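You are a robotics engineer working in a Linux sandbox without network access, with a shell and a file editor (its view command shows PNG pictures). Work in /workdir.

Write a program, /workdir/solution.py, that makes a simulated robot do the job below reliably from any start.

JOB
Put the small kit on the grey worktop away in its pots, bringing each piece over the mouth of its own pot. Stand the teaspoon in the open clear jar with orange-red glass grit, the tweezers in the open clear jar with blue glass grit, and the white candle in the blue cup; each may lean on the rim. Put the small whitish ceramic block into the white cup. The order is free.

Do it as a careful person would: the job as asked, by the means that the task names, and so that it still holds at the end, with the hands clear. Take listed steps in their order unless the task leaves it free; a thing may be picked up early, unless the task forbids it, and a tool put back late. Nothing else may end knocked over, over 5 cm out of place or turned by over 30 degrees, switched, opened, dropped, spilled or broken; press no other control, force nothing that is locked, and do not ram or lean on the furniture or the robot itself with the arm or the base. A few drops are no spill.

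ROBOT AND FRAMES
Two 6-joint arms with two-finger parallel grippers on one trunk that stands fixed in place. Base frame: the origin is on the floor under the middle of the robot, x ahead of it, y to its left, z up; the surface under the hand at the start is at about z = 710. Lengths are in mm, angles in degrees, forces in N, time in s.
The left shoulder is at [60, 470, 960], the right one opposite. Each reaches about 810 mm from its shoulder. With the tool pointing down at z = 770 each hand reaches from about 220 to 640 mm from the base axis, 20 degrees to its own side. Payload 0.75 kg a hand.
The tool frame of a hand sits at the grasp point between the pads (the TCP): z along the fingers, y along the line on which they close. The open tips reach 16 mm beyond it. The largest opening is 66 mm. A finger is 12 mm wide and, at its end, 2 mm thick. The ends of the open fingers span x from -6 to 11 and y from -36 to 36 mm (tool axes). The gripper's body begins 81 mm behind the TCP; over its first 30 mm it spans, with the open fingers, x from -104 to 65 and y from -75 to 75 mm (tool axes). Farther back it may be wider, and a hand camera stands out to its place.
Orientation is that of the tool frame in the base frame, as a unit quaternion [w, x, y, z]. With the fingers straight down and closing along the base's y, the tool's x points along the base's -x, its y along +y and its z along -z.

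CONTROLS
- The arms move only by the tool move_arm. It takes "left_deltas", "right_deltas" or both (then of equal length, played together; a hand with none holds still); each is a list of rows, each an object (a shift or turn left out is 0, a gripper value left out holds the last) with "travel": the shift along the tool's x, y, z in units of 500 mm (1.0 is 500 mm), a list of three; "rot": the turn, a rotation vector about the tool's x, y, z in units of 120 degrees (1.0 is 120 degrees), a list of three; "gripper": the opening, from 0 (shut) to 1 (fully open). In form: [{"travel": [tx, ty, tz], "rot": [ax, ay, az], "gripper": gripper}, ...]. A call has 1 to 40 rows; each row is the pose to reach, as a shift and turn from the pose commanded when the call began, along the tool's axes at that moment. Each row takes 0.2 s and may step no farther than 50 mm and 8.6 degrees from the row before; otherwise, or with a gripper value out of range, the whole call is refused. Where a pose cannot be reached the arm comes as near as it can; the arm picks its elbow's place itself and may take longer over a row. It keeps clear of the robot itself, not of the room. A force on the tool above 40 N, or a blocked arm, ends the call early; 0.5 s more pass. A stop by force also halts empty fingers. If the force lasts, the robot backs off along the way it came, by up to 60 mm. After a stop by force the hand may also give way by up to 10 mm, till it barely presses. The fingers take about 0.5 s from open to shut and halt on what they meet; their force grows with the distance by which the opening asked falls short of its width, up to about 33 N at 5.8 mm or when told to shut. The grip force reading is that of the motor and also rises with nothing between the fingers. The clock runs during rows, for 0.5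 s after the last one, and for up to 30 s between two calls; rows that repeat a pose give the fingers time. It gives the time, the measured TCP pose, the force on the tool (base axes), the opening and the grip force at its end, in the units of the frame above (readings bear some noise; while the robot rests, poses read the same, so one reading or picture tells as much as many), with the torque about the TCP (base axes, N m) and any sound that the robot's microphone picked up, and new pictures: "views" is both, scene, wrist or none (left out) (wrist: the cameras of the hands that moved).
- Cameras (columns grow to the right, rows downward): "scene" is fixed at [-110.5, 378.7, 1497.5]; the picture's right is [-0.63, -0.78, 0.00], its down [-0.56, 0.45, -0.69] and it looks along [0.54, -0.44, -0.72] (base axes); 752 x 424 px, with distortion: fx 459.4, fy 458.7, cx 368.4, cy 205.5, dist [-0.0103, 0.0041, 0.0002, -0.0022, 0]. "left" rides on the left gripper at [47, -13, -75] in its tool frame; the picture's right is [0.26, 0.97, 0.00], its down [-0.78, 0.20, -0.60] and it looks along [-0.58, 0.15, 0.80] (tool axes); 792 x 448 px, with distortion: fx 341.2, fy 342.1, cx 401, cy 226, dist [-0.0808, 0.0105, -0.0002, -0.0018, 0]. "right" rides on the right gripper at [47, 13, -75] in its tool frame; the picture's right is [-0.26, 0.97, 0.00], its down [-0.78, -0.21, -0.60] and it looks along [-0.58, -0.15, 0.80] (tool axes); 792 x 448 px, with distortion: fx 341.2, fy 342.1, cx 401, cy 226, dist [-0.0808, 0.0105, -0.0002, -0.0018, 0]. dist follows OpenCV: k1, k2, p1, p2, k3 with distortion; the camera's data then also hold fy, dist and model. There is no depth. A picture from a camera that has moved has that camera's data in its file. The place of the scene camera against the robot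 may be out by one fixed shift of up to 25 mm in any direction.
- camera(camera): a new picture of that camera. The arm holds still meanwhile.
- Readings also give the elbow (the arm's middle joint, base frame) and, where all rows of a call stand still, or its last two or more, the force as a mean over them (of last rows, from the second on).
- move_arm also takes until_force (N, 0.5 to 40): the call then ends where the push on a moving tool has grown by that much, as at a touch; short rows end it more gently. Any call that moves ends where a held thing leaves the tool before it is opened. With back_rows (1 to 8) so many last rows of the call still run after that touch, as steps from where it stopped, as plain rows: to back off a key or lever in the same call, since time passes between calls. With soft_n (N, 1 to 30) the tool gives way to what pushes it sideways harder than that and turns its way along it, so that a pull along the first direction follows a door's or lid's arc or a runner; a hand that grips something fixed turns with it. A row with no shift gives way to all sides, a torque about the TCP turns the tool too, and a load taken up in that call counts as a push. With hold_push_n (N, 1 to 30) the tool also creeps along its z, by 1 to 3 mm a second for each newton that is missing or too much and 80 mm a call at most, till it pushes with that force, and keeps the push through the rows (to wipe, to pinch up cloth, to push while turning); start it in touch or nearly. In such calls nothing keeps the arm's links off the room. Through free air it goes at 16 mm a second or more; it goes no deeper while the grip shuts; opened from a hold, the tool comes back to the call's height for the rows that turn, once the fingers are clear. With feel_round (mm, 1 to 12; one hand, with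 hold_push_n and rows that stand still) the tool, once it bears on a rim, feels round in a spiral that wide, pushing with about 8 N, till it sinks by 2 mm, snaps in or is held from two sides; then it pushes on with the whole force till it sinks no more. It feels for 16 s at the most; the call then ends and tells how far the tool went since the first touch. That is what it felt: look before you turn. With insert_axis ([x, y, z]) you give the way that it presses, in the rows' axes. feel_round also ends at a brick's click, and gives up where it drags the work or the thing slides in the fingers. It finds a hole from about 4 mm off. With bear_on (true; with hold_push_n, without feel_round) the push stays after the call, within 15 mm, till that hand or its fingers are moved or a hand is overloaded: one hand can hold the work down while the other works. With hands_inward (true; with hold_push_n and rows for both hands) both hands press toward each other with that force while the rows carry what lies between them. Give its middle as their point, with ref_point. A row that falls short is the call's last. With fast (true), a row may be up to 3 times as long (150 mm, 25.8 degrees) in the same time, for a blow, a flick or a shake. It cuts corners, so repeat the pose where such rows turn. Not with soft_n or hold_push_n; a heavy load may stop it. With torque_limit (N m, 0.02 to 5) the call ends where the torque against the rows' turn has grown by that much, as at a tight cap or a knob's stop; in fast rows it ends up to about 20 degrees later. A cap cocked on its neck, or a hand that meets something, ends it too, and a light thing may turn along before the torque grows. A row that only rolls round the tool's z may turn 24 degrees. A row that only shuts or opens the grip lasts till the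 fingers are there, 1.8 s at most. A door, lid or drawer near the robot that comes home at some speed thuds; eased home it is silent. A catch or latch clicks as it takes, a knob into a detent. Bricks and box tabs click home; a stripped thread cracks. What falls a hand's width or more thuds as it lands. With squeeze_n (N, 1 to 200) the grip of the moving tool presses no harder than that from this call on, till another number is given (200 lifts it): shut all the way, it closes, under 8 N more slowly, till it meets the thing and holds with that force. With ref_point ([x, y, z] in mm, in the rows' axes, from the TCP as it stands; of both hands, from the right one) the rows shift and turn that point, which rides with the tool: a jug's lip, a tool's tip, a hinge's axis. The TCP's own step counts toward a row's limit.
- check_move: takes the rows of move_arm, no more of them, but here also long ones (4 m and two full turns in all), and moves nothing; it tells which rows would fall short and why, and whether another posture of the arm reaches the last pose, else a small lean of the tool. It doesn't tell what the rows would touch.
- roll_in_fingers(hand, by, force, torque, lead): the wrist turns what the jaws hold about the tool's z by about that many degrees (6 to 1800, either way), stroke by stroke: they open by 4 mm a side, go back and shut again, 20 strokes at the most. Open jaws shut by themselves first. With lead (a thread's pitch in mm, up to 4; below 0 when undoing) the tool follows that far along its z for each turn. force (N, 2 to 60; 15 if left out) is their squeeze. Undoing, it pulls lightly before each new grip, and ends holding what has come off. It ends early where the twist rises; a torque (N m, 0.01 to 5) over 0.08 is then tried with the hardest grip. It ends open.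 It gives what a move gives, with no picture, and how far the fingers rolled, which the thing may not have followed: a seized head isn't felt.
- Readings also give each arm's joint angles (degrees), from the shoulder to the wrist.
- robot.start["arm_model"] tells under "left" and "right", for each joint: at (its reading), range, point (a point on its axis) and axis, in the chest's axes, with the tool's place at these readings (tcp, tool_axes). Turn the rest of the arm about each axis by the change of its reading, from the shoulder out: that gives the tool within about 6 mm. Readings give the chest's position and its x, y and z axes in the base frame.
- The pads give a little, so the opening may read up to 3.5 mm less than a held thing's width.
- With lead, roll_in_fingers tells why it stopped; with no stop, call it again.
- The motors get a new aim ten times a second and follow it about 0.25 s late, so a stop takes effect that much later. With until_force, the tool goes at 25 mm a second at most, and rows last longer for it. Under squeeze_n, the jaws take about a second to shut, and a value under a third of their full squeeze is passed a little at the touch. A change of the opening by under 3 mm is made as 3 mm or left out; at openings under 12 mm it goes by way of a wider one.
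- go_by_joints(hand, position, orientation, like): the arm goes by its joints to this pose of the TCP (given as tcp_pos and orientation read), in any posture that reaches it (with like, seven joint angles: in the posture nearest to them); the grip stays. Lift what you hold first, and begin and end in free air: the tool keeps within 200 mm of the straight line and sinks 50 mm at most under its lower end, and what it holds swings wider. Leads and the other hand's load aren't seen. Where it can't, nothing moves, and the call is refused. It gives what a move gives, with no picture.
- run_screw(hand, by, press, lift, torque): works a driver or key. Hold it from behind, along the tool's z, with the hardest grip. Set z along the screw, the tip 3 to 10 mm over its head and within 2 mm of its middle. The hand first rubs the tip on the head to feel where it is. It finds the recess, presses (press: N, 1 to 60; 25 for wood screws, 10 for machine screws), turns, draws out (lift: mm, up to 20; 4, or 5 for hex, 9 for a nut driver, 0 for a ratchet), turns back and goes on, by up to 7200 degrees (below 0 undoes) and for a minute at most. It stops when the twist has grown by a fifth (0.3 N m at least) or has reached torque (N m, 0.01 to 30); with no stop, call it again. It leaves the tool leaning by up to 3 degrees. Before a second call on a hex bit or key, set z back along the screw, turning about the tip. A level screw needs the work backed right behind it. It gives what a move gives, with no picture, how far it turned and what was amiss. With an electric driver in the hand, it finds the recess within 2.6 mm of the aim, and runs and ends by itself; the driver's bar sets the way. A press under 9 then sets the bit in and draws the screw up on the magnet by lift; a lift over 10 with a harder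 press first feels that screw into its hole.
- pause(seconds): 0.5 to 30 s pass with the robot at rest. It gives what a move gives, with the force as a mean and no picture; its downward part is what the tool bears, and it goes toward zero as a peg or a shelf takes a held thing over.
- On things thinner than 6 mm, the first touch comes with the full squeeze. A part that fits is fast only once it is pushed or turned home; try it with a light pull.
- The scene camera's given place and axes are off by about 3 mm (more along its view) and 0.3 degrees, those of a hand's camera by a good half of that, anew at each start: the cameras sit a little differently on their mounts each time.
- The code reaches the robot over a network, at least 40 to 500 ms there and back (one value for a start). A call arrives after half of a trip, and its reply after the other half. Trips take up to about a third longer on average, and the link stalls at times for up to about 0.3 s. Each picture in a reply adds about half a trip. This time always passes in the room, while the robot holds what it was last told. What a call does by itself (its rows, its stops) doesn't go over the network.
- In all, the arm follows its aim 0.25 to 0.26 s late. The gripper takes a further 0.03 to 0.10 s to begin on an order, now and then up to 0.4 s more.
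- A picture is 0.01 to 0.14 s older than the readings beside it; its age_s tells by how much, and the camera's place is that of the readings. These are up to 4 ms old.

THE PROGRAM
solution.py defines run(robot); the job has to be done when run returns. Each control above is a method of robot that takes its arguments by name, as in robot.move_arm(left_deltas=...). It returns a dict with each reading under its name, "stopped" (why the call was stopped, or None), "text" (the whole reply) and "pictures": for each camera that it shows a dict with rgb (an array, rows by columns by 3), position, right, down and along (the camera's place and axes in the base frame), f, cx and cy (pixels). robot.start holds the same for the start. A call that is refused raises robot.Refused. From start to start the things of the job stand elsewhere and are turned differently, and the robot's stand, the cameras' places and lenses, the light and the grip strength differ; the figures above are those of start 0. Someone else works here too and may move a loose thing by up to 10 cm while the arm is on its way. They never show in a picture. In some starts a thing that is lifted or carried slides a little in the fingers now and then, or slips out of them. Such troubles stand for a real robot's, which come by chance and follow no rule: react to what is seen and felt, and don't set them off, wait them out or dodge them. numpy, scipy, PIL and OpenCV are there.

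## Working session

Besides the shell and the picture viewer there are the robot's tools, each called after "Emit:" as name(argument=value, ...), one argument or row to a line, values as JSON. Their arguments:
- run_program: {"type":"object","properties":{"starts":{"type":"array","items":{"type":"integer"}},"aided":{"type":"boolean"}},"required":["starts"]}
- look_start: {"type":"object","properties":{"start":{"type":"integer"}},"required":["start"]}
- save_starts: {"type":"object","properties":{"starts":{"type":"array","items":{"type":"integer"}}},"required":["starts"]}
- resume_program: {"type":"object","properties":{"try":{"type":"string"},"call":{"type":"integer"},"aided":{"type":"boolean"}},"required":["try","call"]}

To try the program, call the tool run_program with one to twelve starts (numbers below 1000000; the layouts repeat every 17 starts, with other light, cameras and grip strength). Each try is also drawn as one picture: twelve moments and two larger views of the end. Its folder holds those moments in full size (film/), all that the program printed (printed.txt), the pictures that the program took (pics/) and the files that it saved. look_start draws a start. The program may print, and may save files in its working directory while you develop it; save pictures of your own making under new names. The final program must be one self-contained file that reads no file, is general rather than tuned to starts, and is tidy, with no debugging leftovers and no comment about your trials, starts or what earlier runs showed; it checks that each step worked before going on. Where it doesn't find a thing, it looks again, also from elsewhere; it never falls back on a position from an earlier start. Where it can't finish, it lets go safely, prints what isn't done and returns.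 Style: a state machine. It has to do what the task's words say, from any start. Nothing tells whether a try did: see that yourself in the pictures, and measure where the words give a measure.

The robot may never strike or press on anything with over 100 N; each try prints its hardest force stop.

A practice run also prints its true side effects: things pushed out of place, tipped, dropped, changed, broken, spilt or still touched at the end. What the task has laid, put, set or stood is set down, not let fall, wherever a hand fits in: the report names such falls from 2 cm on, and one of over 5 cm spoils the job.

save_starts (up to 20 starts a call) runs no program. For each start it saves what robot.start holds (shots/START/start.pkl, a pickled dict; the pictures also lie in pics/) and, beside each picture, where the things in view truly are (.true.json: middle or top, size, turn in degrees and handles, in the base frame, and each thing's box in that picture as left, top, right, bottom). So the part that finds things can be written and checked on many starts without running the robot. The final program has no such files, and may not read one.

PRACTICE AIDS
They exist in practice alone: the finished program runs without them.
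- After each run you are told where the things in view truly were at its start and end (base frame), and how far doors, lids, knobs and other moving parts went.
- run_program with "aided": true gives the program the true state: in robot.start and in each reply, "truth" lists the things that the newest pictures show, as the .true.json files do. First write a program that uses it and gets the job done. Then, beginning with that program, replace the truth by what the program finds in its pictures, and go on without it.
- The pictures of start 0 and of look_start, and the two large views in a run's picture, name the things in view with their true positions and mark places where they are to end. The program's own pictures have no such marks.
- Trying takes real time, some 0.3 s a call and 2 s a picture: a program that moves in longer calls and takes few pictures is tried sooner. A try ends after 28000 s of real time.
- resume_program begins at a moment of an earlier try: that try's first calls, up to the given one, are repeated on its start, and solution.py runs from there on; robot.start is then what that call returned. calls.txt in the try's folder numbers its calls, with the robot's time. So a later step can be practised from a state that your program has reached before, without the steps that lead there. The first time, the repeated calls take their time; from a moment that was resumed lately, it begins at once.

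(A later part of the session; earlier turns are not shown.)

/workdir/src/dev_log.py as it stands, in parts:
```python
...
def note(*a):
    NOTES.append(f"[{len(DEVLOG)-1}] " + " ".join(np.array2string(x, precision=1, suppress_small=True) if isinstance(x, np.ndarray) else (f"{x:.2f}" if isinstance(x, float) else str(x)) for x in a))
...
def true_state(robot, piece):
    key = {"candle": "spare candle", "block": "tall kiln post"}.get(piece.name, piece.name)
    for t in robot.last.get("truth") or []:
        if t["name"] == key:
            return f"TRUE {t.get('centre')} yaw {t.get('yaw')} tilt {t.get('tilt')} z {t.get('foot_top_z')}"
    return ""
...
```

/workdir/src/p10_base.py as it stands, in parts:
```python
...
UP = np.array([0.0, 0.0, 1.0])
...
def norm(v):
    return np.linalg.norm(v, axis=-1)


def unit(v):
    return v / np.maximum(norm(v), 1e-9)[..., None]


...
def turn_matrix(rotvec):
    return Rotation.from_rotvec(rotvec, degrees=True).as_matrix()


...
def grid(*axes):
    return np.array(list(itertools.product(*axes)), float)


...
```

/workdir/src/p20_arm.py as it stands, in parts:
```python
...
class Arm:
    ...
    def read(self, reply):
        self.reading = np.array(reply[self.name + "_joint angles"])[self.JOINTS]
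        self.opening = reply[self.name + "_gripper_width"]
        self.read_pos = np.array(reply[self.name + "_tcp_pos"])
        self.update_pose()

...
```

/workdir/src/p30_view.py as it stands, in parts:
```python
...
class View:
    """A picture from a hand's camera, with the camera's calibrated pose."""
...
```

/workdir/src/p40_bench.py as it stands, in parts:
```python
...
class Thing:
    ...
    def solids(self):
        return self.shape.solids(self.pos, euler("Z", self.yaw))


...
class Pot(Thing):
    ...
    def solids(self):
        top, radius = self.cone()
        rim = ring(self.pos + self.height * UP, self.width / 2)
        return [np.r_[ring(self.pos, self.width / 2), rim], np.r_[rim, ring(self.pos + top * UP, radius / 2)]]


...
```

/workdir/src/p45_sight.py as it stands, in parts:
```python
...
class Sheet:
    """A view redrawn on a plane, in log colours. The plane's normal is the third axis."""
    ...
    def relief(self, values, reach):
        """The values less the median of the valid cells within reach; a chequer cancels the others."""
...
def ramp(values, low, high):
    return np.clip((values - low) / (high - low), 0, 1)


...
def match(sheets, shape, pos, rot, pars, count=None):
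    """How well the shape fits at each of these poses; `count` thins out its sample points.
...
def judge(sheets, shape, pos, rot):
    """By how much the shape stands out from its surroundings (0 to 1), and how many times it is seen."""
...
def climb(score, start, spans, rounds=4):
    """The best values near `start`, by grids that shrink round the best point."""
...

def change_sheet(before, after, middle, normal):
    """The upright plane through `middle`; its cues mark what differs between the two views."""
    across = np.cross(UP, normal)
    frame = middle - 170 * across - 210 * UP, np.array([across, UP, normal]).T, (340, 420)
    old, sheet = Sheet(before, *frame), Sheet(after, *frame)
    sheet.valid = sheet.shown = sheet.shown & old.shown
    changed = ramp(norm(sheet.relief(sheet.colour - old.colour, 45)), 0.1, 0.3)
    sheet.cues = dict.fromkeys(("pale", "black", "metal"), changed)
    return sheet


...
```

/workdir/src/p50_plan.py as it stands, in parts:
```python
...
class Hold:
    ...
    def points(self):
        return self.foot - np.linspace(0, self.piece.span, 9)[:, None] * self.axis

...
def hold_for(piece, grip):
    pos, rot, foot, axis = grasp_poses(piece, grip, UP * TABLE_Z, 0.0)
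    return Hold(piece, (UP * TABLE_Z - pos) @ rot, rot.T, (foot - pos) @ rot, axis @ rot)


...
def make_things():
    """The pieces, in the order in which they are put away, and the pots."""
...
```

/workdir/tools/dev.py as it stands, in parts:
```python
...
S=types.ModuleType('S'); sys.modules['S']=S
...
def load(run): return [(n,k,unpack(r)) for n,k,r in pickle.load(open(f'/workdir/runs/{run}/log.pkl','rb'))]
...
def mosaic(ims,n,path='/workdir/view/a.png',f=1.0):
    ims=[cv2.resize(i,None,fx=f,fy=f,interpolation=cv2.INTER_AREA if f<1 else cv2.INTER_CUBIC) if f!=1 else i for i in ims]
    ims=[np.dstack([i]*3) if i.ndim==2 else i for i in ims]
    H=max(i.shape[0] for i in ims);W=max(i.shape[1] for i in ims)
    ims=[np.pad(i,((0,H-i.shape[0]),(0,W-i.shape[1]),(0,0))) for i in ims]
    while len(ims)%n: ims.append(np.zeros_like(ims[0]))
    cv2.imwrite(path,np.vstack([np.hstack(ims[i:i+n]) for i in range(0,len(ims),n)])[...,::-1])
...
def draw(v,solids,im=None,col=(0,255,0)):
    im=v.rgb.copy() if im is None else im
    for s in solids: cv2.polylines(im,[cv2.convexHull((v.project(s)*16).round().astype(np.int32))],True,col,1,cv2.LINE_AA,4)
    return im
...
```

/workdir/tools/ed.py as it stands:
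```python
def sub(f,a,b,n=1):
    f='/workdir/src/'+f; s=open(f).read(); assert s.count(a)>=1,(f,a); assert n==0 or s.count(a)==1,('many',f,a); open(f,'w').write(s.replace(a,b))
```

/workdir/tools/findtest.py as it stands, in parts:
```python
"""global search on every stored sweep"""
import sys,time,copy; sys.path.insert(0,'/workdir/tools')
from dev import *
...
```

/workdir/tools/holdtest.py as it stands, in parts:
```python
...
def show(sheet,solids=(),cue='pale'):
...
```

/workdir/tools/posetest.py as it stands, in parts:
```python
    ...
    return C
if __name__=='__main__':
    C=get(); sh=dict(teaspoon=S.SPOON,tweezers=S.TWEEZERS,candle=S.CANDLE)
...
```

```bash
cd /workdir && export OMP_NUM_THREADS=1; cat > /tmp/e.py <<'E'
f='/workdir/src/p45_sight.py'; s=open(f).read()
a=s.index('def change_sheet')
s=s[:a]+'''def change_sheet(before, after, middle, normal, reach):
    """The upright plane through `middle`; its cues mark changes between the views narrower than `reach`."""
    across = np.cross(UP, normal)
    frame = middle - 170 * across - 210 * UP, np.array([across, UP, normal]).T, (340, 420)
    old, sheet = Sheet(before, *frame), Sheet(after, *frame)
    sheet.valid = sheet.shown = sheet.shown & old.shown
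    changed = ramp(norm(sheet.relief(sheet.colour - old.colour, reach)), 0.1, 0.3)
    sheet.cues = dict.fromkeys(("pale", "black", "metal"), changed)
    return sheet


def fit_upright(sheet, piece, pos, rot, pivot, spans):
    """Fit a piece that is about upright, by a swing about the pivot, a slide down and a side shift.

    Returns these three, the piece's contrast and how much of it is seen.
    """
    across, _, normal = sheet.axes.T
    shape = piece.profile or piece.shape

    def poses(values):
        turn = turn_matrix(values[..., :1] * normal)
        offset = (turn @ (pos - pivot - values[..., 1:2] * UP)[..., None])[..., 0]
        return pivot + offset + values[..., 2:] * across, turn @ rot

    def score(values):
        return match([sheet], shape, *poses(values), (0.2, 0.6)) - 0.04 * norm(values / spans) ** 2

    values = grid(*[np.arange(-span, span + 1, step) for span, step in zip(spans, (2, 6, 4))])
    best = climb(score, values[np.argmax(score(values))], (2, 4, 3))
    note("upright", best, *map(float, judge([sheet], shape, *poses(best))))  #dev
    return *best, *judge([sheet], shape, *poses(best))


'''
open(f,'w').write(s)
E
python3 /tmp/e.py
cat > tools/holdtest2.py <<'E'
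import sys; sys.path.insert(0,'/workdir/tools')
from dev import *
def mk(d):
    v=S.View.__new__(S.View); vars(v).update(d); return v
C=pickle.load(open('/tmp/hold.pkl','rb')); P={p.name:p for p in S.make_things()[0]}
def one(c,reach,spans=(60,48,4)):
    p=P[c['name']]; h=S.hold_for(p,c['grip']); pos,rot=c['pos'],c['rot']
    n=S.unit(rot[:,1]*[1,1,0]); sh=S.change_sheet(mk(c['before']),mk(c['after']),pos+rot@h.points().mean(0),n,reach)
    pivot=pos+rot@(h.foot-h.axis*(h.foot@h.axis))
    sw,sl,side,con,seen=S.fit_upright(sh,p,pos+rot@h.pos,rot@h.rot,pivot,spans)
    ax=S.turn_matrix(sw*n)@rot@h.axis; foot=pivot+ax*(h.foot@h.axis+sl); mid=foot-ax*p.span/2
    t=c['truth']; return sw,sl,side,con,seen,foot[2]-t['foot_top_z'][0],(mid-t['centre'])@sh.axes[:,0],np.degrees(np.arccos(abs(ax[2]))),90-t['tilt'],foot[2]-710
if __name__=='__main__':
    for c in C:
        if c['kind']!='hold': continue
        print(c['run'][4:],c['i'],c['name'][:5],' || '.join('%5.1f %5.1f c%.2f s%.2f dz%5.1f dx%5.1f t%2.0f/%2.0f'%(r[0],r[1],*r[3:9]) for r in [one(c,k*P[c['name']].height+a) for k,a in ((0,45),(1.5,2),(1,4))]),'z%.0f'%(c['truth']['foot_top_z'][0]-710))
E
python3 tools/holdtest2.py; cat /tmp/f1.txt
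```

```text
start0 164 tweez   0.5   7.6 c0.82 s0.75 dz -6.3 dx  1.4 t 1/ 1 ||   0.3   7.2 c0.84 s0.75 dz -5.9 dx  1.2 t 1/ 1 ||   0.3   7.2 c0.84 s0.75 dz -5.9 dx  1.2 t 1/ 1 z138
start0 168 tweez   0.7   7.6 c0.74 s0.74 dz -5.8 dx  1.6 t 1/-2 ||   0.6   7.5 c0.73 s0.74 dz -5.8 dx  1.5 t 1/-2 ||   0.6   7.5 c0.73 s0.74 dz -5.8 dx  1.5 t 1/-2 z100
start0 170 tweez   0.6  20.9 c0.46 s0.78 dz-19.2 dx  1.1 t 1/-2 ||   0.8  24.4 c0.51 s0.79 dz-22.7 dx  1.4 t 1/-2 ||   0.8  24.4 c0.51 s0.79 dz-22.7 dx  1.4 t 1/-2 z15
start0 200 teasp  -0.1  -0.6 c0.64 s0.76 dz  1.6 dx -1.4 t 1/ 0 ||  -0.4  -0.6 c0.66 s0.76 dz  1.6 dx -1.6 t 1/ 0 ||  -0.4  -1.2 c0.67 s0.76 dz  2.2 dx -1.6 t 1/ 0 z137
start0 204 teasp -61.9   3.7 c-0.06 s0.00 dz 67.5 dx-59.6 t61/-2 || -61.9   3.6 c-0.01 s0.00 dz 67.5 dx-59.5 t61/-2 || -61.9   3.6 c0.00 s0.00 dz 67.5 dx-59.6 t61/-2 z97
start0 206 teasp   2.6 -17.7 c0.20 s0.67 dz 19.7 dx  0.9 t 4/-2 ||  -1.6 -11.4 c0.42 s0.69 dz 13.2 dx -2.4 t 1/-2 ||  -1.9 -11.4 c0.44 s0.70 dz 13.2 dx -2.7 t 1/-2 z10
start1 159 tweez   1.7   7.8 c0.53 s0.76 dz -6.3 dx -0.0 t 1/-1 ||   1.7   7.8 c0.56 s0.76 dz -6.3 dx -0.0 t 1/-1 ||   1.7   7.8 c0.56 s0.76 dz -6.3 dx -0.0 t 1/-1 z139
start1 164 tweez   1.2   3.9 c0.62 s0.75 dz -2.2 dx -1.2 t 1/ 0 ||   1.3   4.0 c0.64 s0.75 dz -2.3 dx -1.1 t 1/ 0 ||   1.3   4.0 c0.64 s0.75 dz -2.3 dx -1.1 t 1/ 0 z102
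start1 166 tweez   1.6   5.3 c0.54 s0.72 dz -3.4 dx -0.9 t 0/ 0 ||   2.0  11.9 c0.46 s0.75 dz-10.0 dx -0.4 t 1/ 0 ||   2.0  11.9 c0.46 s0.75 dz-10.0 dx -0.4 t 1/ 0 z15
start1 243 teasp -13.0  11.7 c0.80 s0.80 dz  1.8 dx -7.1 t13/-11 || -11.9   8.5 c0.80 s0.79 dz  4.2 dx -4.9 t12/-11 || -11.7   8.7 c0.80 s0.79 dz  4.0 dx -4.8 t11/-11 z131
start1 247 teasp -11.3  10.0 c0.70 s0.80 dz  1.1 dx -3.6 t 1/ 1 || -11.3  10.0 c0.72 s0.80 dz  1.1 dx -3.5 t 1/ 1 || -11.3  10.0 c0.74 s0.80 dz  1.1 dx -3.5 t 1/ 1 z140
start1 249 teasp -10.9   9.9 c0.79 s0.80 dz  1.1 dx -3.2 t 1/ 1 || -11.0  10.0 c0.77 s0.80 dz  0.9 dx -3.4 t 1/ 1 || -11.0  10.0 c0.76 s0.80 dz  0.9 dx -3.4 t 1/ 1 z97
start1 251 teasp  -8.5  10.3 c0.47 s0.77 dz  0.1 dx -1.5 t 3/ 1 ||  -8.6  10.0 c0.50 s0.76 dz  0.3 dx -1.6 t 3/ 1 ||  -9.5  10.0 c0.53 s0.76 dz  0.3 dx -2.8 t 2/ 1 z10
start3 121 tweez   1.4   5.9 c0.78 s0.79 dz -5.2 dx -0.3 t 1/ 1 ||  -2.8   4.4 c0.75 s0.78 dz -3.5 dx -5.9 t 4/ 1 ||  -2.8   4.4 c0.75 s0.78 dz -3.5 dx -5.9 t 4/ 1 z138
start3 124 tweez   1.8   4.7 c0.79 s0.77 dz -4.0 dx -0.1 t 4/-2 ||  -2.7  -0.2 c0.71 s0.73 dz  0.5 dx -6.0 t 0/-2 ||  -2.7  -0.2 c0.71 s0.73 dz  0.5 dx -6.0 t 0/-2 z146
start3 127 tweez   2.0  -7.4 c0.77 s0.70 dz  8.8 dx -0.1 t 4/-2 ||  -2.6  -7.0 c0.70 s0.70 dz  8.0 dx -5.3 t 0/-2 ||  -2.6  -7.0 c0.70 s0.70 dz  8.0 dx -5.3 t 0/-2 z99
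start3 129 tweez  -3.3 -18.7 c0.65 s0.66 dz 19.4 dx -5.9 t 0/-2 ||  -3.2 -18.7 c0.60 s0.66 dz 19.4 dx -5.8 t 0/-2 ||  -3.2 -18.7 c0.60 s0.66 dz 19.4 dx -5.8 t 0/-2 z14
start3 383 candl   0.4  15.2 c0.77 s0.63 dz -3.7 dx  2.8 t 1/-89 ||   1.0  11.0 c0.82 s0.61 dz  0.5 dx  3.2 t 1/-89 ||   0.7  10.6 c0.81 s0.61 dz  0.8 dx  3.0 t 1/-89 z71
start3 387 candl  -0.6  17.9 c0.62 s0.64 dz -6.7 dx  1.3 t 1/-89 ||  -0.9  18.1 c0.63 s0.64 dz -6.9 dx  1.1 t 1/-89 ||  -0.6  17.6 c0.66 s0.64 dz -6.4 dx  1.3 t 1/-89 z41
start3 389 candl   0.9 -18.8 c0.45 s0.55 dz 29.5 dx  2.1 t 1/-89 ||   2.0 -19.2 c0.41 s0.54 dz 30.0 dx  2.4 t 2/-89 ||   1.9 -17.3 c0.40 s0.56 dz 28.1 dx  2.4 t 2/-89 z7
start3 797 candl  18.2   4.3 c0.28 s0.76 dz  7.5 dx  5.3 t18/-89 ||   3.1   7.7 c0.42 s0.67 dz -0.7 dx -2.5 t 3/-89 ||   1.9   5.5 c0.42 s0.69 dz  1.5 dx -3.3 t 2/-89 z76
start3 799 candl  28.7   0.0 c0.24 s0.74 dz 17.2 dx  8.5 t28/-86 ||   3.6   6.3 c0.49 s0.65 dz  0.6 dx -2.4 t 4/-86 ||   5.8   5.3 c0.45 s0.71 dz  1.8 dx -1.2 t 5/-86 z57
start3 801 candl -10.9  25.0 c0.15 s0.63 dz-15.7 dx-15.3 t11/-84 ||  -6.5  24.7 c0.18 s0.63 dz-16.7 dx-11.3 t 6/-84 ||   8.2  40.9 c0.23 s0.69 dz-32.2 dx  4.2 t 8/-84 z-1
start3 815 candl   5.9   6.9 c0.74 s0.77 dz  0.8 dx  0.9 t 6/-83 ||   6.8   9.8 c0.70 s0.77 dz -1.8 dx  1.8 t 7/-83 ||   5.9   6.9 c0.74 s0.77 dz  0.8 dx  0.9 t 6/-83 z74
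start3 819 candl   8.3   7.3 c0.74 s0.79 dz  0.2 dx  2.3 t 3/-89 ||   8.2   7.4 c0.73 s0.79 dz  0.1 dx  2.3 t 2/-89 ||   8.3   7.4 c0.73 s0.79 dz  0.1 dx  2.3 t 2/-89 z82
start3 823 candl  -9.8   3.8 c0.45 s0.72 dz  4.7 dx -0.3 t17/-71 ||  -9.7   3.8 c0.53 s0.72 dz  4.6 dx -0.2 t17/-71 ||  -9.6   3.8 c0.55 s0.72 dz  4.6 dx -0.2 t16/-71 z38
start4 121 tweez -38.5 -12.2 c0.12 s0.31 dz 44.8 dx-41.0 t38/ 0 || -57.4 -45.7 c-0.04 s0.00 dz 97.5 dx-26.7 t57/ 0 || -57.4 -45.7 c-0.04 s0.00 dz 97.5 dx-26.7 t57/ 0 z138
start4 124 tweez  34.4   0.5 c-0.16 s0.00 dz 33.6 dx 40.3 t38/ 3 ||  34.0   0.1 c-0.10 s0.00 dz 33.3 dx 39.7 t37/ 3 ||  34.0   0.1 c-0.10 s0.00 dz 33.3 dx 39.7 t37/ 3 z105
start4 126 tweez  63.2  -4.4 c-0.11 s0.00 dz 96.7 dx 58.4 t67/ 3 ||  63.2  -4.0 c-0.08 s0.00 dz 96.6 dx 58.7 t67/ 3 ||  63.2  -4.0 c-0.08 s0.00 dz 96.6 dx 58.7 t67/ 3 z18
start4 180 teasp  -2.8  10.5 c0.45 s0.73 dz -7.1 dx -4.7 t 3/-1 ||  -1.8   9.1 c0.58 s0.72 dz -5.9 dx -3.3 t 2/-1 ||  -1.8   9.1 c0.59 s0.72 dz -5.9 dx -3.3 t 2/-1 z138
start4 183 teasp  -2.1   5.9 c0.51 s0.68 dz -2.5 dx -3.3 t 2/-6 ||  -1.6   6.1 c0.64 s0.68 dz -2.7 dx -2.7 t 3/-6 ||  -1.7   6.1 c0.65 s0.68 dz -2.7 dx -2.8 t 2/-6 z149
start4 186 teasp   9.2  10.6 c0.28 s0.83 dz -5.1 dx 10.8 t11/-4 ||  -3.2  10.2 c0.48 s0.84 dz -7.5 dx -5.0 t 1/-4 ||  -3.5  10.3 c0.49 s0.84 dz -7.5 dx -5.4 t 1/-4 z100
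start4 197 teasp   0.3  -0.7 c0.69 s0.77 dz  4.0 dx -1.7 t 3/-4 ||   0.4  -2.0 c0.72 s0.76 dz  5.3 dx -1.7 t 3/-4 ||   0.4  -2.5 c0.72 s0.76 dz  5.8 dx -1.7 t 3/-4 z146
start4 200 teasp   0.2  -0.5 c0.64 s0.77 dz  3.8 dx -1.3 t 1/-1 ||   0.0  -1.2 c0.69 s0.77 dz  4.5 dx -1.4 t 1/-1 ||   0.0  -1.2 c0.68 s0.77 dz  4.5 dx -1.5 t 1/-1 z137
start4 202 teasp  -0.5   1.6 c0.58 s0.77 dz  1.7 dx -2.3 t 1/-2 ||  -0.7   0.5 c0.62 s0.76 dz  2.7 dx -2.5 t 1/-2 ||  -0.7   0.5 c0.63 s0.76 dz  2.7 dx -2.5 t 1/-2 z92
start4 204 teasp -27.7  -6.8 c0.44 s0.67 dz 24.1 dx-26.8 t27/-1 ||  -2.3 -16.1 c0.42 s0.72 dz 19.3 dx -2.6 t 2/-1 ||  -2.3 -16.1 c0.41 s0.72 dz 19.3 dx -2.6 t 2/-1 z6
start4 438 candl  -3.1  -0.5 c0.51 s0.54 dz -0.3 dx  0.2 t 3/90 ||  -3.2  -0.5 c0.54 s0.54 dz -0.3 dx  0.1 t 3/90 ||  -2.8   1.9 c0.53 s0.56 dz -2.8 dx  0.2 t 3/90 z84
start4 440 candl  -2.7   6.8 c0.43 s0.52 dz -7.9 dx -0.8 t 3/89 ||  -2.9   7.2 c0.43 s0.53 dz -8.3 dx -0.9 t 3/89 ||  -0.2 -34.6 c0.52 s0.38 dz 33.4 dx  1.0 t 1/89 z40
start4 442 candl -46.1 -41.2 c0.56 s0.29 dz 56.0 dx 11.6 t46/90 || -43.6 -41.6 c0.58 s0.29 dz 54.7 dx 11.4 t44/90 || -21.3 -36.8 c0.46 s0.32 dz 39.5 dx  4.8 t21/90 z5
start5 144 tweez  -1.5  -7.9 c0.57 s0.70 dz  5.9 dx -7.3 t 1/ 0 ||  -2.0  -8.0 c0.64 s0.70 dz  6.1 dx -7.9 t 2/ 0 ||  -2.0  -8.0 c0.64 s0.70 dz  6.1 dx -7.9 t 2/ 0 z144
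start5 147 tweez  -0.9 -16.9 c0.65 s0.69 dz 15.1 dx -7.0 t 2/ 2 ||  -2.7  -4.5 c0.77 s0.70 dz  2.7 dx -8.9 t 0/ 2 ||  -2.7  -4.5 c0.77 s0.70 dz  2.7 dx -8.9 t 0/ 2 z107
start5 149 tweez  -1.4   7.5 c0.64 s0.73 dz -9.3 dx -7.2 t 1/ 2 ||  -2.0 -10.3 c0.53 s0.68 dz  8.4 dx -8.1 t 0/ 2 ||  -2.0 -10.3 c0.53 s0.68 dz  8.4 dx -8.1 t 0/ 2 z19
start5 180 teasp  40.2   5.7 c0.60 s0.58 dz  1.2 dx -7.7 t40/-42 ||  40.2   6.4 c0.66 s0.58 dz  0.6 dx -7.2 t40/-42 ||  39.8   6.1 c0.68 s0.58 dz  0.2 dx -7.8 t40/-42 z172
start5 182 teasp  38.8   9.1 c0.62 s0.82 dz -3.7 dx -8.7 t 2/-1 ||  39.1   9.0 c0.63 s0.82 dz -3.6 dx -8.4 t 2/-1 ||  38.1   3.7 c0.58 s0.80 dz  1.8 dx -9.3 t 3/-1 z142
start5 186 teasp  36.6  12.5 c0.62 s0.89 dz -7.1 dx-12.0 t 2/-3 ||  37.8  11.4 c0.71 s0.85 dz -6.1 dx-10.3 t 1/-3 ||  37.6   9.1 c0.73 s0.84 dz -3.7 dx-10.6 t 1/-3 z102
start5 188 teasp  38.9   8.4 c0.53 s0.83 dz -3.6 dx -8.0 t 1/-3 ||  38.9   8.0 c0.63 s0.83 dz -3.2 dx -8.0 t 1/-3 ||  38.9   8.0 c0.66 s0.83 dz -3.2 dx -8.1 t 1/-3 z11
start5 388 candl  -6.2   5.7 c0.39 s0.81 dz -9.9 dx  4.0 t 6/89 ||  -6.2   5.7 c0.43 s0.81 dz -9.9 dx  4.0 t 6/89 ||  -6.5   6.3 c0.45 s0.81 dz-10.5 dx  3.8 t 7/89 z88
start5 392 candl  -3.0  -0.3 c0.46 s0.74 dz -4.3 dx  4.7 t 4/89 ||  -3.5  -0.3 c0.49 s0.74 dz -4.2 dx  4.6 t 4/89 ||  -2.0  -1.4 c0.51 s0.75 dz -3.2 dx  5.0 t 3/89 z38
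start5 394 candl  33.1 -36.8 c0.30 s0.29 dz 38.9 dx -6.6 t33/89 ||  33.2 -36.8 c0.28 s0.29 dz 39.0 dx -6.7 t33/89 ||  32.9 -38.3 c0.29 s0.28 dz 40.1 dx -7.4 t32/89 z4
008_start2 98 -red grit 5/0 c8.6 | blue grit 5/0 c9.3 | blue cup 5/0 c9.4 | white cup 5/0 c8.5 | candle 3/0 c9.2 | block 6/2 c8.1 | teaspoon 6/1 c7.9 | tweezers 4/0 c8.8 37
008_start9 98 -red grit 10/0 c6.4 | blue grit 10/0 c6.8 | blue cup 9/0 c9.3 | white cup 12/0 c7.7 !!!! | candle 11/0 c9.4 | block 11/1 c9.1 | teaspoon 12/0 c8.6 !!!! | tweezers 9/1 c7.9 36
```

```bash
cd /workdir && export OMP_NUM_THREADS=1; cat > /tmp/v.py <<'E'
import sys; sys.path.insert(0,'/workdir/tools')
from holdtest2 import *
from holdtest import show
ims=[]
for spec in sys.argv[1:]:
    r,i=spec.split(':'); c=[c for c in C if c['run'].endswith(r) and c['i']==int(i)][0]
    p=P[c['name']]; h=S.hold_for(p,c['grip']); pos,rot=c['pos'],c['rot']
    n=S.unit(rot[:,1]*[1,1,0]); a=mk(c['after']); sh=S.change_sheet(mk(c['before']),a,pos+rot@h.points().mean(0),n,1.5*p.height+2)
    so=p.shape.solids(pos+rot@h.pos,rot@h.rot)
    im=draw(a,so); im[a.free==0]=im[a.free==0]//2+np.array([40,0,0],np.uint8)
    s=show(sh,[((0,255,0),so)]); s=cv2.resize(s,None,fx=448/s.shape[0],fy=448/s.shape[0])
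    ims.append(np.hstack([im,s]))
mosaic(ims,1,f=0.9)
E
python3 /tmp/v.py start4:121 start4:438 start5:388
```

```text
(no output)
```

View /workdir/view/a.png

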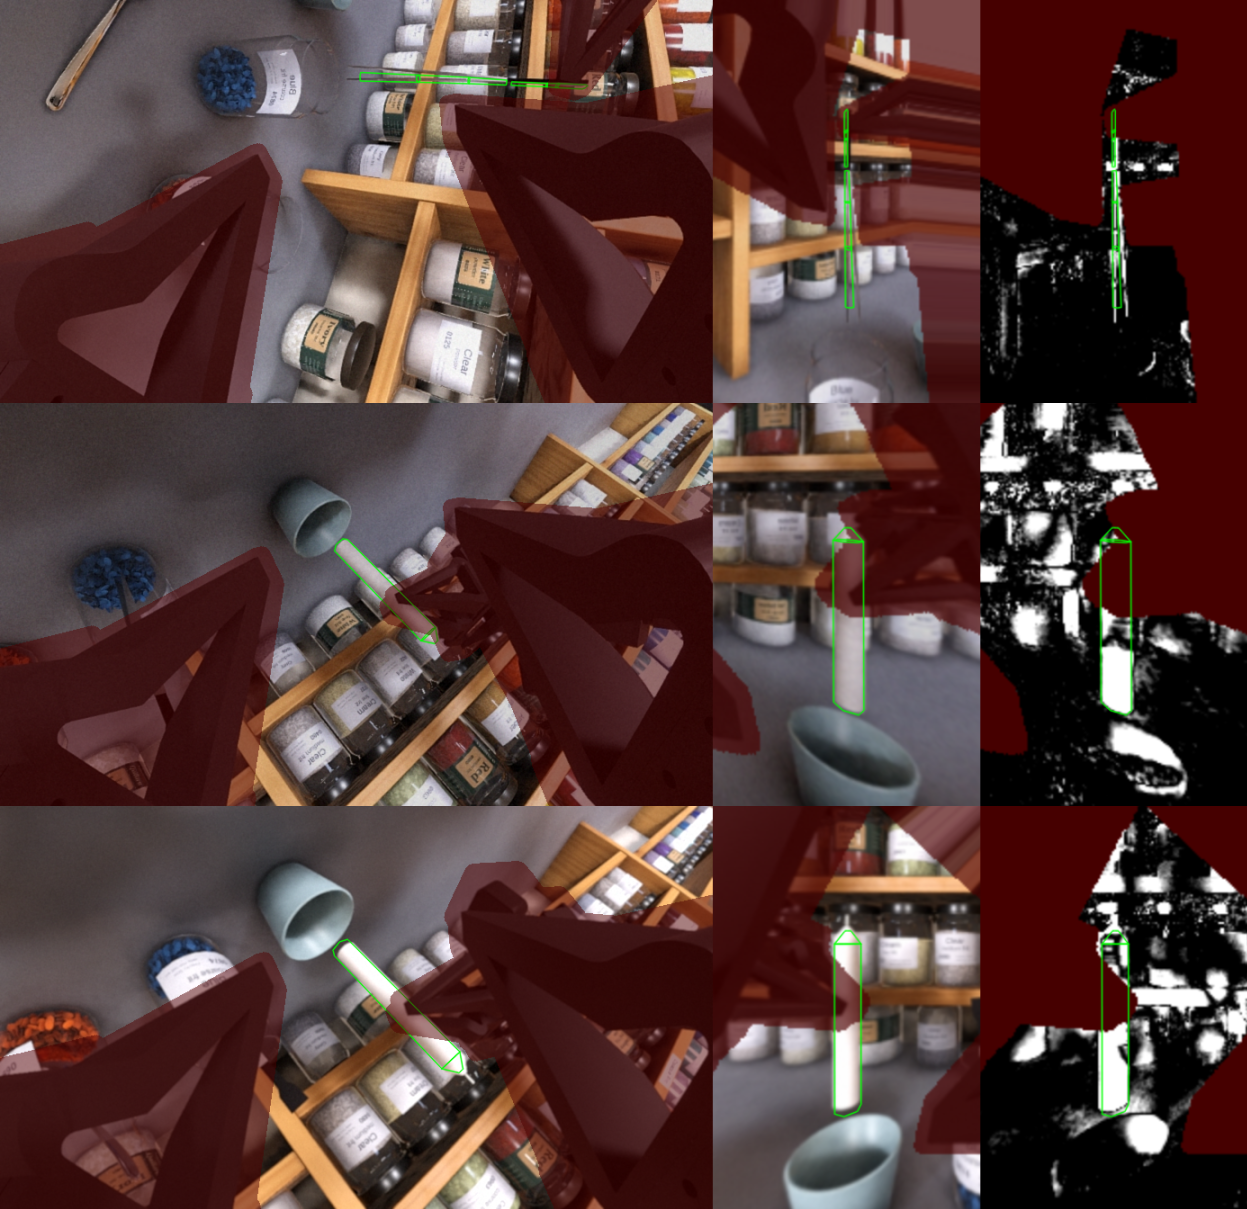

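```bash
cd /workdir && export OMP_NUM_THREADS=1; cat > /tmp/e.py <<'E'
import sys,re; sys.path.insert(0,'/workdir/tools')
from ed import sub
sub('p45_sight.py','''    changed = ramp(norm(sheet.relief(sheet.colour - old.colour, reach)), 0.1, 0.3)
    sheet.cues = dict.fromkeys(("pale", "black", "metal"), changed)
''','''    change = sheet.colour - old.colour
    narrow = sheet.relief(change, reach)
    brighter = np.minimum(narrow, change - np.percentile(change[sheet.valid], 70, axis=0)).mean(2)
    sheet.cues = dict.fromkeys(("black", "metal"), ramp(norm(narrow), 0.1, 0.3))
    sheet.cues["pale"] = ramp(brighter, 0.03, 0.3)
''')
sub('p45_sight.py','''        return match([sheet], shape, *poses(values), (0.2, 0.6)) - 0.04 * norm(values / spans) ** 2
''','''        return match([sheet], shape, *poses(values), PARS) - np.tanh(abs(values) / (8, 15, 8)) @ PRIOR
''')
E
python3 /tmp/e.py
cat > /tmp/t.py <<'E'
import sys; sys.path.insert(0,'/workdir/tools')
from holdtest2 import *
for c in C:
    if c['kind']!='hold' or c['truth']['foot_top_z'][0]-710<(60 if c['name']=='candle' else 120): continue
    R=[]
    for S.PARS,S.PRIOR in (((0.2,0.6),(.03,.02,.02)),((0,0),(.03,.02,.02)),((-0.3,0),(.03,.03,.03))):
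        R.append(one(c,1.5*P[c['name']].height+2))
    print(c['run'][4:],c['i'],c['name'][:5],' || '.join('%5.1f %5.1f c%.2f s%.2f dz%5.1f dx%5.1f t%2.0f/%2.0f'%(r[0],r[1],*r[3:9]) for r in R))
E
python3 /tmp/t.py; cat /tmp/f1.txt | tail -5
```

```text
start0 164 tweez   0.3   7.1 c0.84 s0.75 dz -5.8 dx  1.1 t 1/ 1 ||   0.6   7.1 c0.83 s0.75 dz -5.8 dx  1.5 t 1/ 1 ||   0.5   7.1 c0.84 s0.75 dz -5.8 dx  1.4 t 1/ 1
start0 200 teasp  -0.3  -0.6 c0.66 s0.76 dz  1.6 dx -1.6 t 1/ 0 ||  -0.4  -0.8 c0.66 s0.76 dz  1.9 dx -1.6 t 1/ 0 ||  -0.5  -0.5 c0.65 s0.76 dz  1.5 dx -1.8 t 1/ 0
start1 159 tweez   1.6   7.7 c0.55 s0.76 dz -6.2 dx -0.1 t 1/-1 ||   1.5   7.2 c0.55 s0.76 dz -5.8 dx -0.2 t 1/-1 ||   1.6   7.2 c0.56 s0.76 dz -5.8 dx -0.2 t 1/-1
start1 243 teasp -13.2  11.8 c0.79 s0.80 dz  1.8 dx -7.4 t13/-11 || -13.2  11.8 c0.79 s0.80 dz  1.8 dx -7.4 t13/-11 || -13.2  11.7 c0.79 s0.80 dz  1.8 dx -7.3 t13/-11
start1 247 teasp -11.4  10.0 c0.72 s0.80 dz  1.1 dx -3.6 t 1/ 1 || -11.4  10.0 c0.72 s0.80 dz  1.1 dx -3.6 t 1/ 1 || -11.4  10.0 c0.72 s0.80 dz  1.1 dx -3.6 t 1/ 1
start3 121 tweez  -2.5   4.9 c0.74 s0.78 dz -4.0 dx -5.5 t 3/ 1 ||  -3.0  -1.7 c0.72 s0.73 dz  2.6 dx -5.8 t 4/ 1 ||  -2.5   5.1 c0.74 s0.78 dz -4.3 dx -5.6 t 3/ 1
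start3 124 tweez   2.3   4.8 c0.71 s0.77 dz -4.0 dx  0.7 t 5/-2 ||   2.3   4.8 c0.71 s0.77 dz -4.0 dx  0.7 t 5/-2 ||   2.4   5.1 c0.71 s0.77 dz -4.2 dx  0.7 t 5/-2
start3 383 candl   0.6  10.7 c0.72 s0.61 dz  0.8 dx  2.9 t 1/-89 ||   0.6  11.0 c0.72 s0.61 dz  0.5 dx  2.9 t 1/-89 ||  -0.2  50.7 c0.55 s0.89 dz-39.2 dx  2.3 t 0/-89
start3 797 candl   1.0   7.4 c0.55 s0.59 dz -0.5 dx -3.7 t 1/-89 ||   1.1   7.2 c0.55 s0.60 dz -0.3 dx -3.7 t 1/-89 ||   1.2   7.2 c0.54 s0.61 dz -0.3 dx -3.6 t 1/-89
start3 815 candl   4.3  23.4 c0.41 s0.62 dz-15.9 dx  1.3 t 5/-83 ||   5.8   2.3 c0.42 s0.77 dz  5.4 dx  0.3 t 6/-83 ||   5.9   2.7 c0.42 s0.77 dz  5.0 dx  0.4 t 6/-83
start3 819 candl  29.5 -41.0 c0.08 s0.45 dz 52.9 dx -5.0 t24/-89 ||   3.0   3.4 c0.39 s0.75 dz  4.2 dx -0.6 t 3/-89 ||   2.9   3.5 c0.39 s0.75 dz  4.0 dx -0.7 t 3/-89
start4 121 tweez -57.4 -45.6 c-0.04 s0.00 dz 97.5 dx-26.7 t57/ 0 ||  -1.6  10.7 c0.42 s0.87 dz -8.8 dx -4.2 t 1/ 0 ||  -1.6  10.8 c0.42 s0.87 dz -8.9 dx -4.2 t 1/ 0
start4 180 teasp  -1.3   9.3 c0.57 s0.72 dz -6.1 dx -2.7 t 2/-1 ||  -1.8   9.3 c0.57 s0.72 dz -6.1 dx -3.4 t 2/-1 ||  -1.8   9.3 c0.58 s0.72 dz -6.0 dx -3.3 t 2/-1
start4 183 teasp  -1.4   6.0 c0.63 s0.68 dz -2.6 dx -2.5 t 3/-6 ||  -1.6   6.1 c0.64 s0.68 dz -2.7 dx -2.7 t 3/-6 ||  -1.8   7.3 c0.62 s0.69 dz -3.9 dx -2.9 t 2/-6
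start4 197 teasp  -0.1  -1.6 c0.72 s0.77 dz  4.9 dx -2.2 t 2/-4 ||  -0.1  -1.9 c0.71 s0.76 dz  5.2 dx -2.2 t 2/-4 ||  -0.1  -1.6 c0.71 s0.77 dz  4.9 dx -2.2 t 2/-4
start4 200 teasp   0.0  -1.2 c0.68 s0.77 dz  4.5 dx -1.5 t 1/-1 ||  -0.0  -1.2 c0.68 s0.77 dz  4.5 dx -1.5 t 1/-1 ||  -0.0  -1.2 c0.68 s0.77 dz  4.5 dx -1.5 t 1/-1
start4 438 candl  -4.4   1.7 c0.51 s0.51 dz -2.5 dx -0.6 t 4/90 ||  -4.1   1.7 c0.51 s0.51 dz -2.4 dx -0.5 t 4/90 ||  -3.5   1.9 c0.50 s0.52 dz -2.7 dx -0.1 t 3/90
start5 144 tweez  -2.0  -8.0 c0.64 s0.70 dz  6.1 dx -7.9 t 2/ 0 ||  -1.9  -7.9 c0.64 s0.70 dz  6.0 dx -7.8 t 2/ 0 ||  -1.9  -7.9 c0.64 s0.70 dz  6.0 dx -7.8 t 2/ 0
start5 180 teasp  40.0   6.1 c0.66 s0.58 dz  0.4 dx -7.6 t40/-42 ||  40.0   6.1 c0.66 s0.58 dz  0.4 dx -7.6 t40/-42 ||  40.1   6.3 c0.66 s0.58 dz  0.6 dx -7.3 t40/-42
start5 182 teasp  39.8  10.3 c0.64 s0.82 dz -5.0 dx -7.5 t 1/-1 ||  39.7  10.4 c0.64 s0.82 dz -5.0 dx -7.6 t 1/-1 ||  39.6  10.5 c0.64 s0.83 dz -5.2 dx -7.7 t 1/-1
start5 388 candl   1.7  -3.1 c0.61 s0.76 dz -1.7 dx  6.4 t 2/89 ||  -0.0  -9.2 c0.53 s0.78 dz  4.4 dx  6.1 t 0/89 ||  -0.0  -9.2 c0.53 s0.78 dz  4.4 dx  6.1 t 0/89
008_start2 98 -red grit 5/0 c8.6 | blue grit 5/0 c9.3 | blue cup 5/0 c9.4 | white cup 5/0 c8.5 | candle 3/0 c9.2 | block 6/2 c8.1 | teaspoon 6/1 c7.9 | tweezers 4/0 c8.8 37
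008_start9 98 -red grit 10/0 c6.4 | blue grit 10/0 c6.8 | blue cup 9/0 c9.3 | white cup 12/0 c7.7 !!!! | candle 11/0 c9.4 | block 11/1 c9.1 | teaspoon 12/0 c8.6 !!!! | tweezers 9/1 c7.9 36
008_start11 98 -red grit 3/0 c9.1 | blue grit 3/0 c7.3 | blue cup 4/0 c8.7 | white cup 4/0 c9.4 | candle 5/-0 c9.4 | block 1/1 c9.3 | teaspoon 4/-0 c8.2 | tweezers 6/-1 c8.7 35
008_start14 98 -red grit 8/0 c6.3 | blue grit 6/0 c7.9 | blue cup 6/0 c8.7 | white cup 9/0 c8.6 | candle 4/1 c9.5 | block 7/0 c9.4 | teaspoon 8/1 c8.5 | tweezers 7/-1 c8.3 36
```

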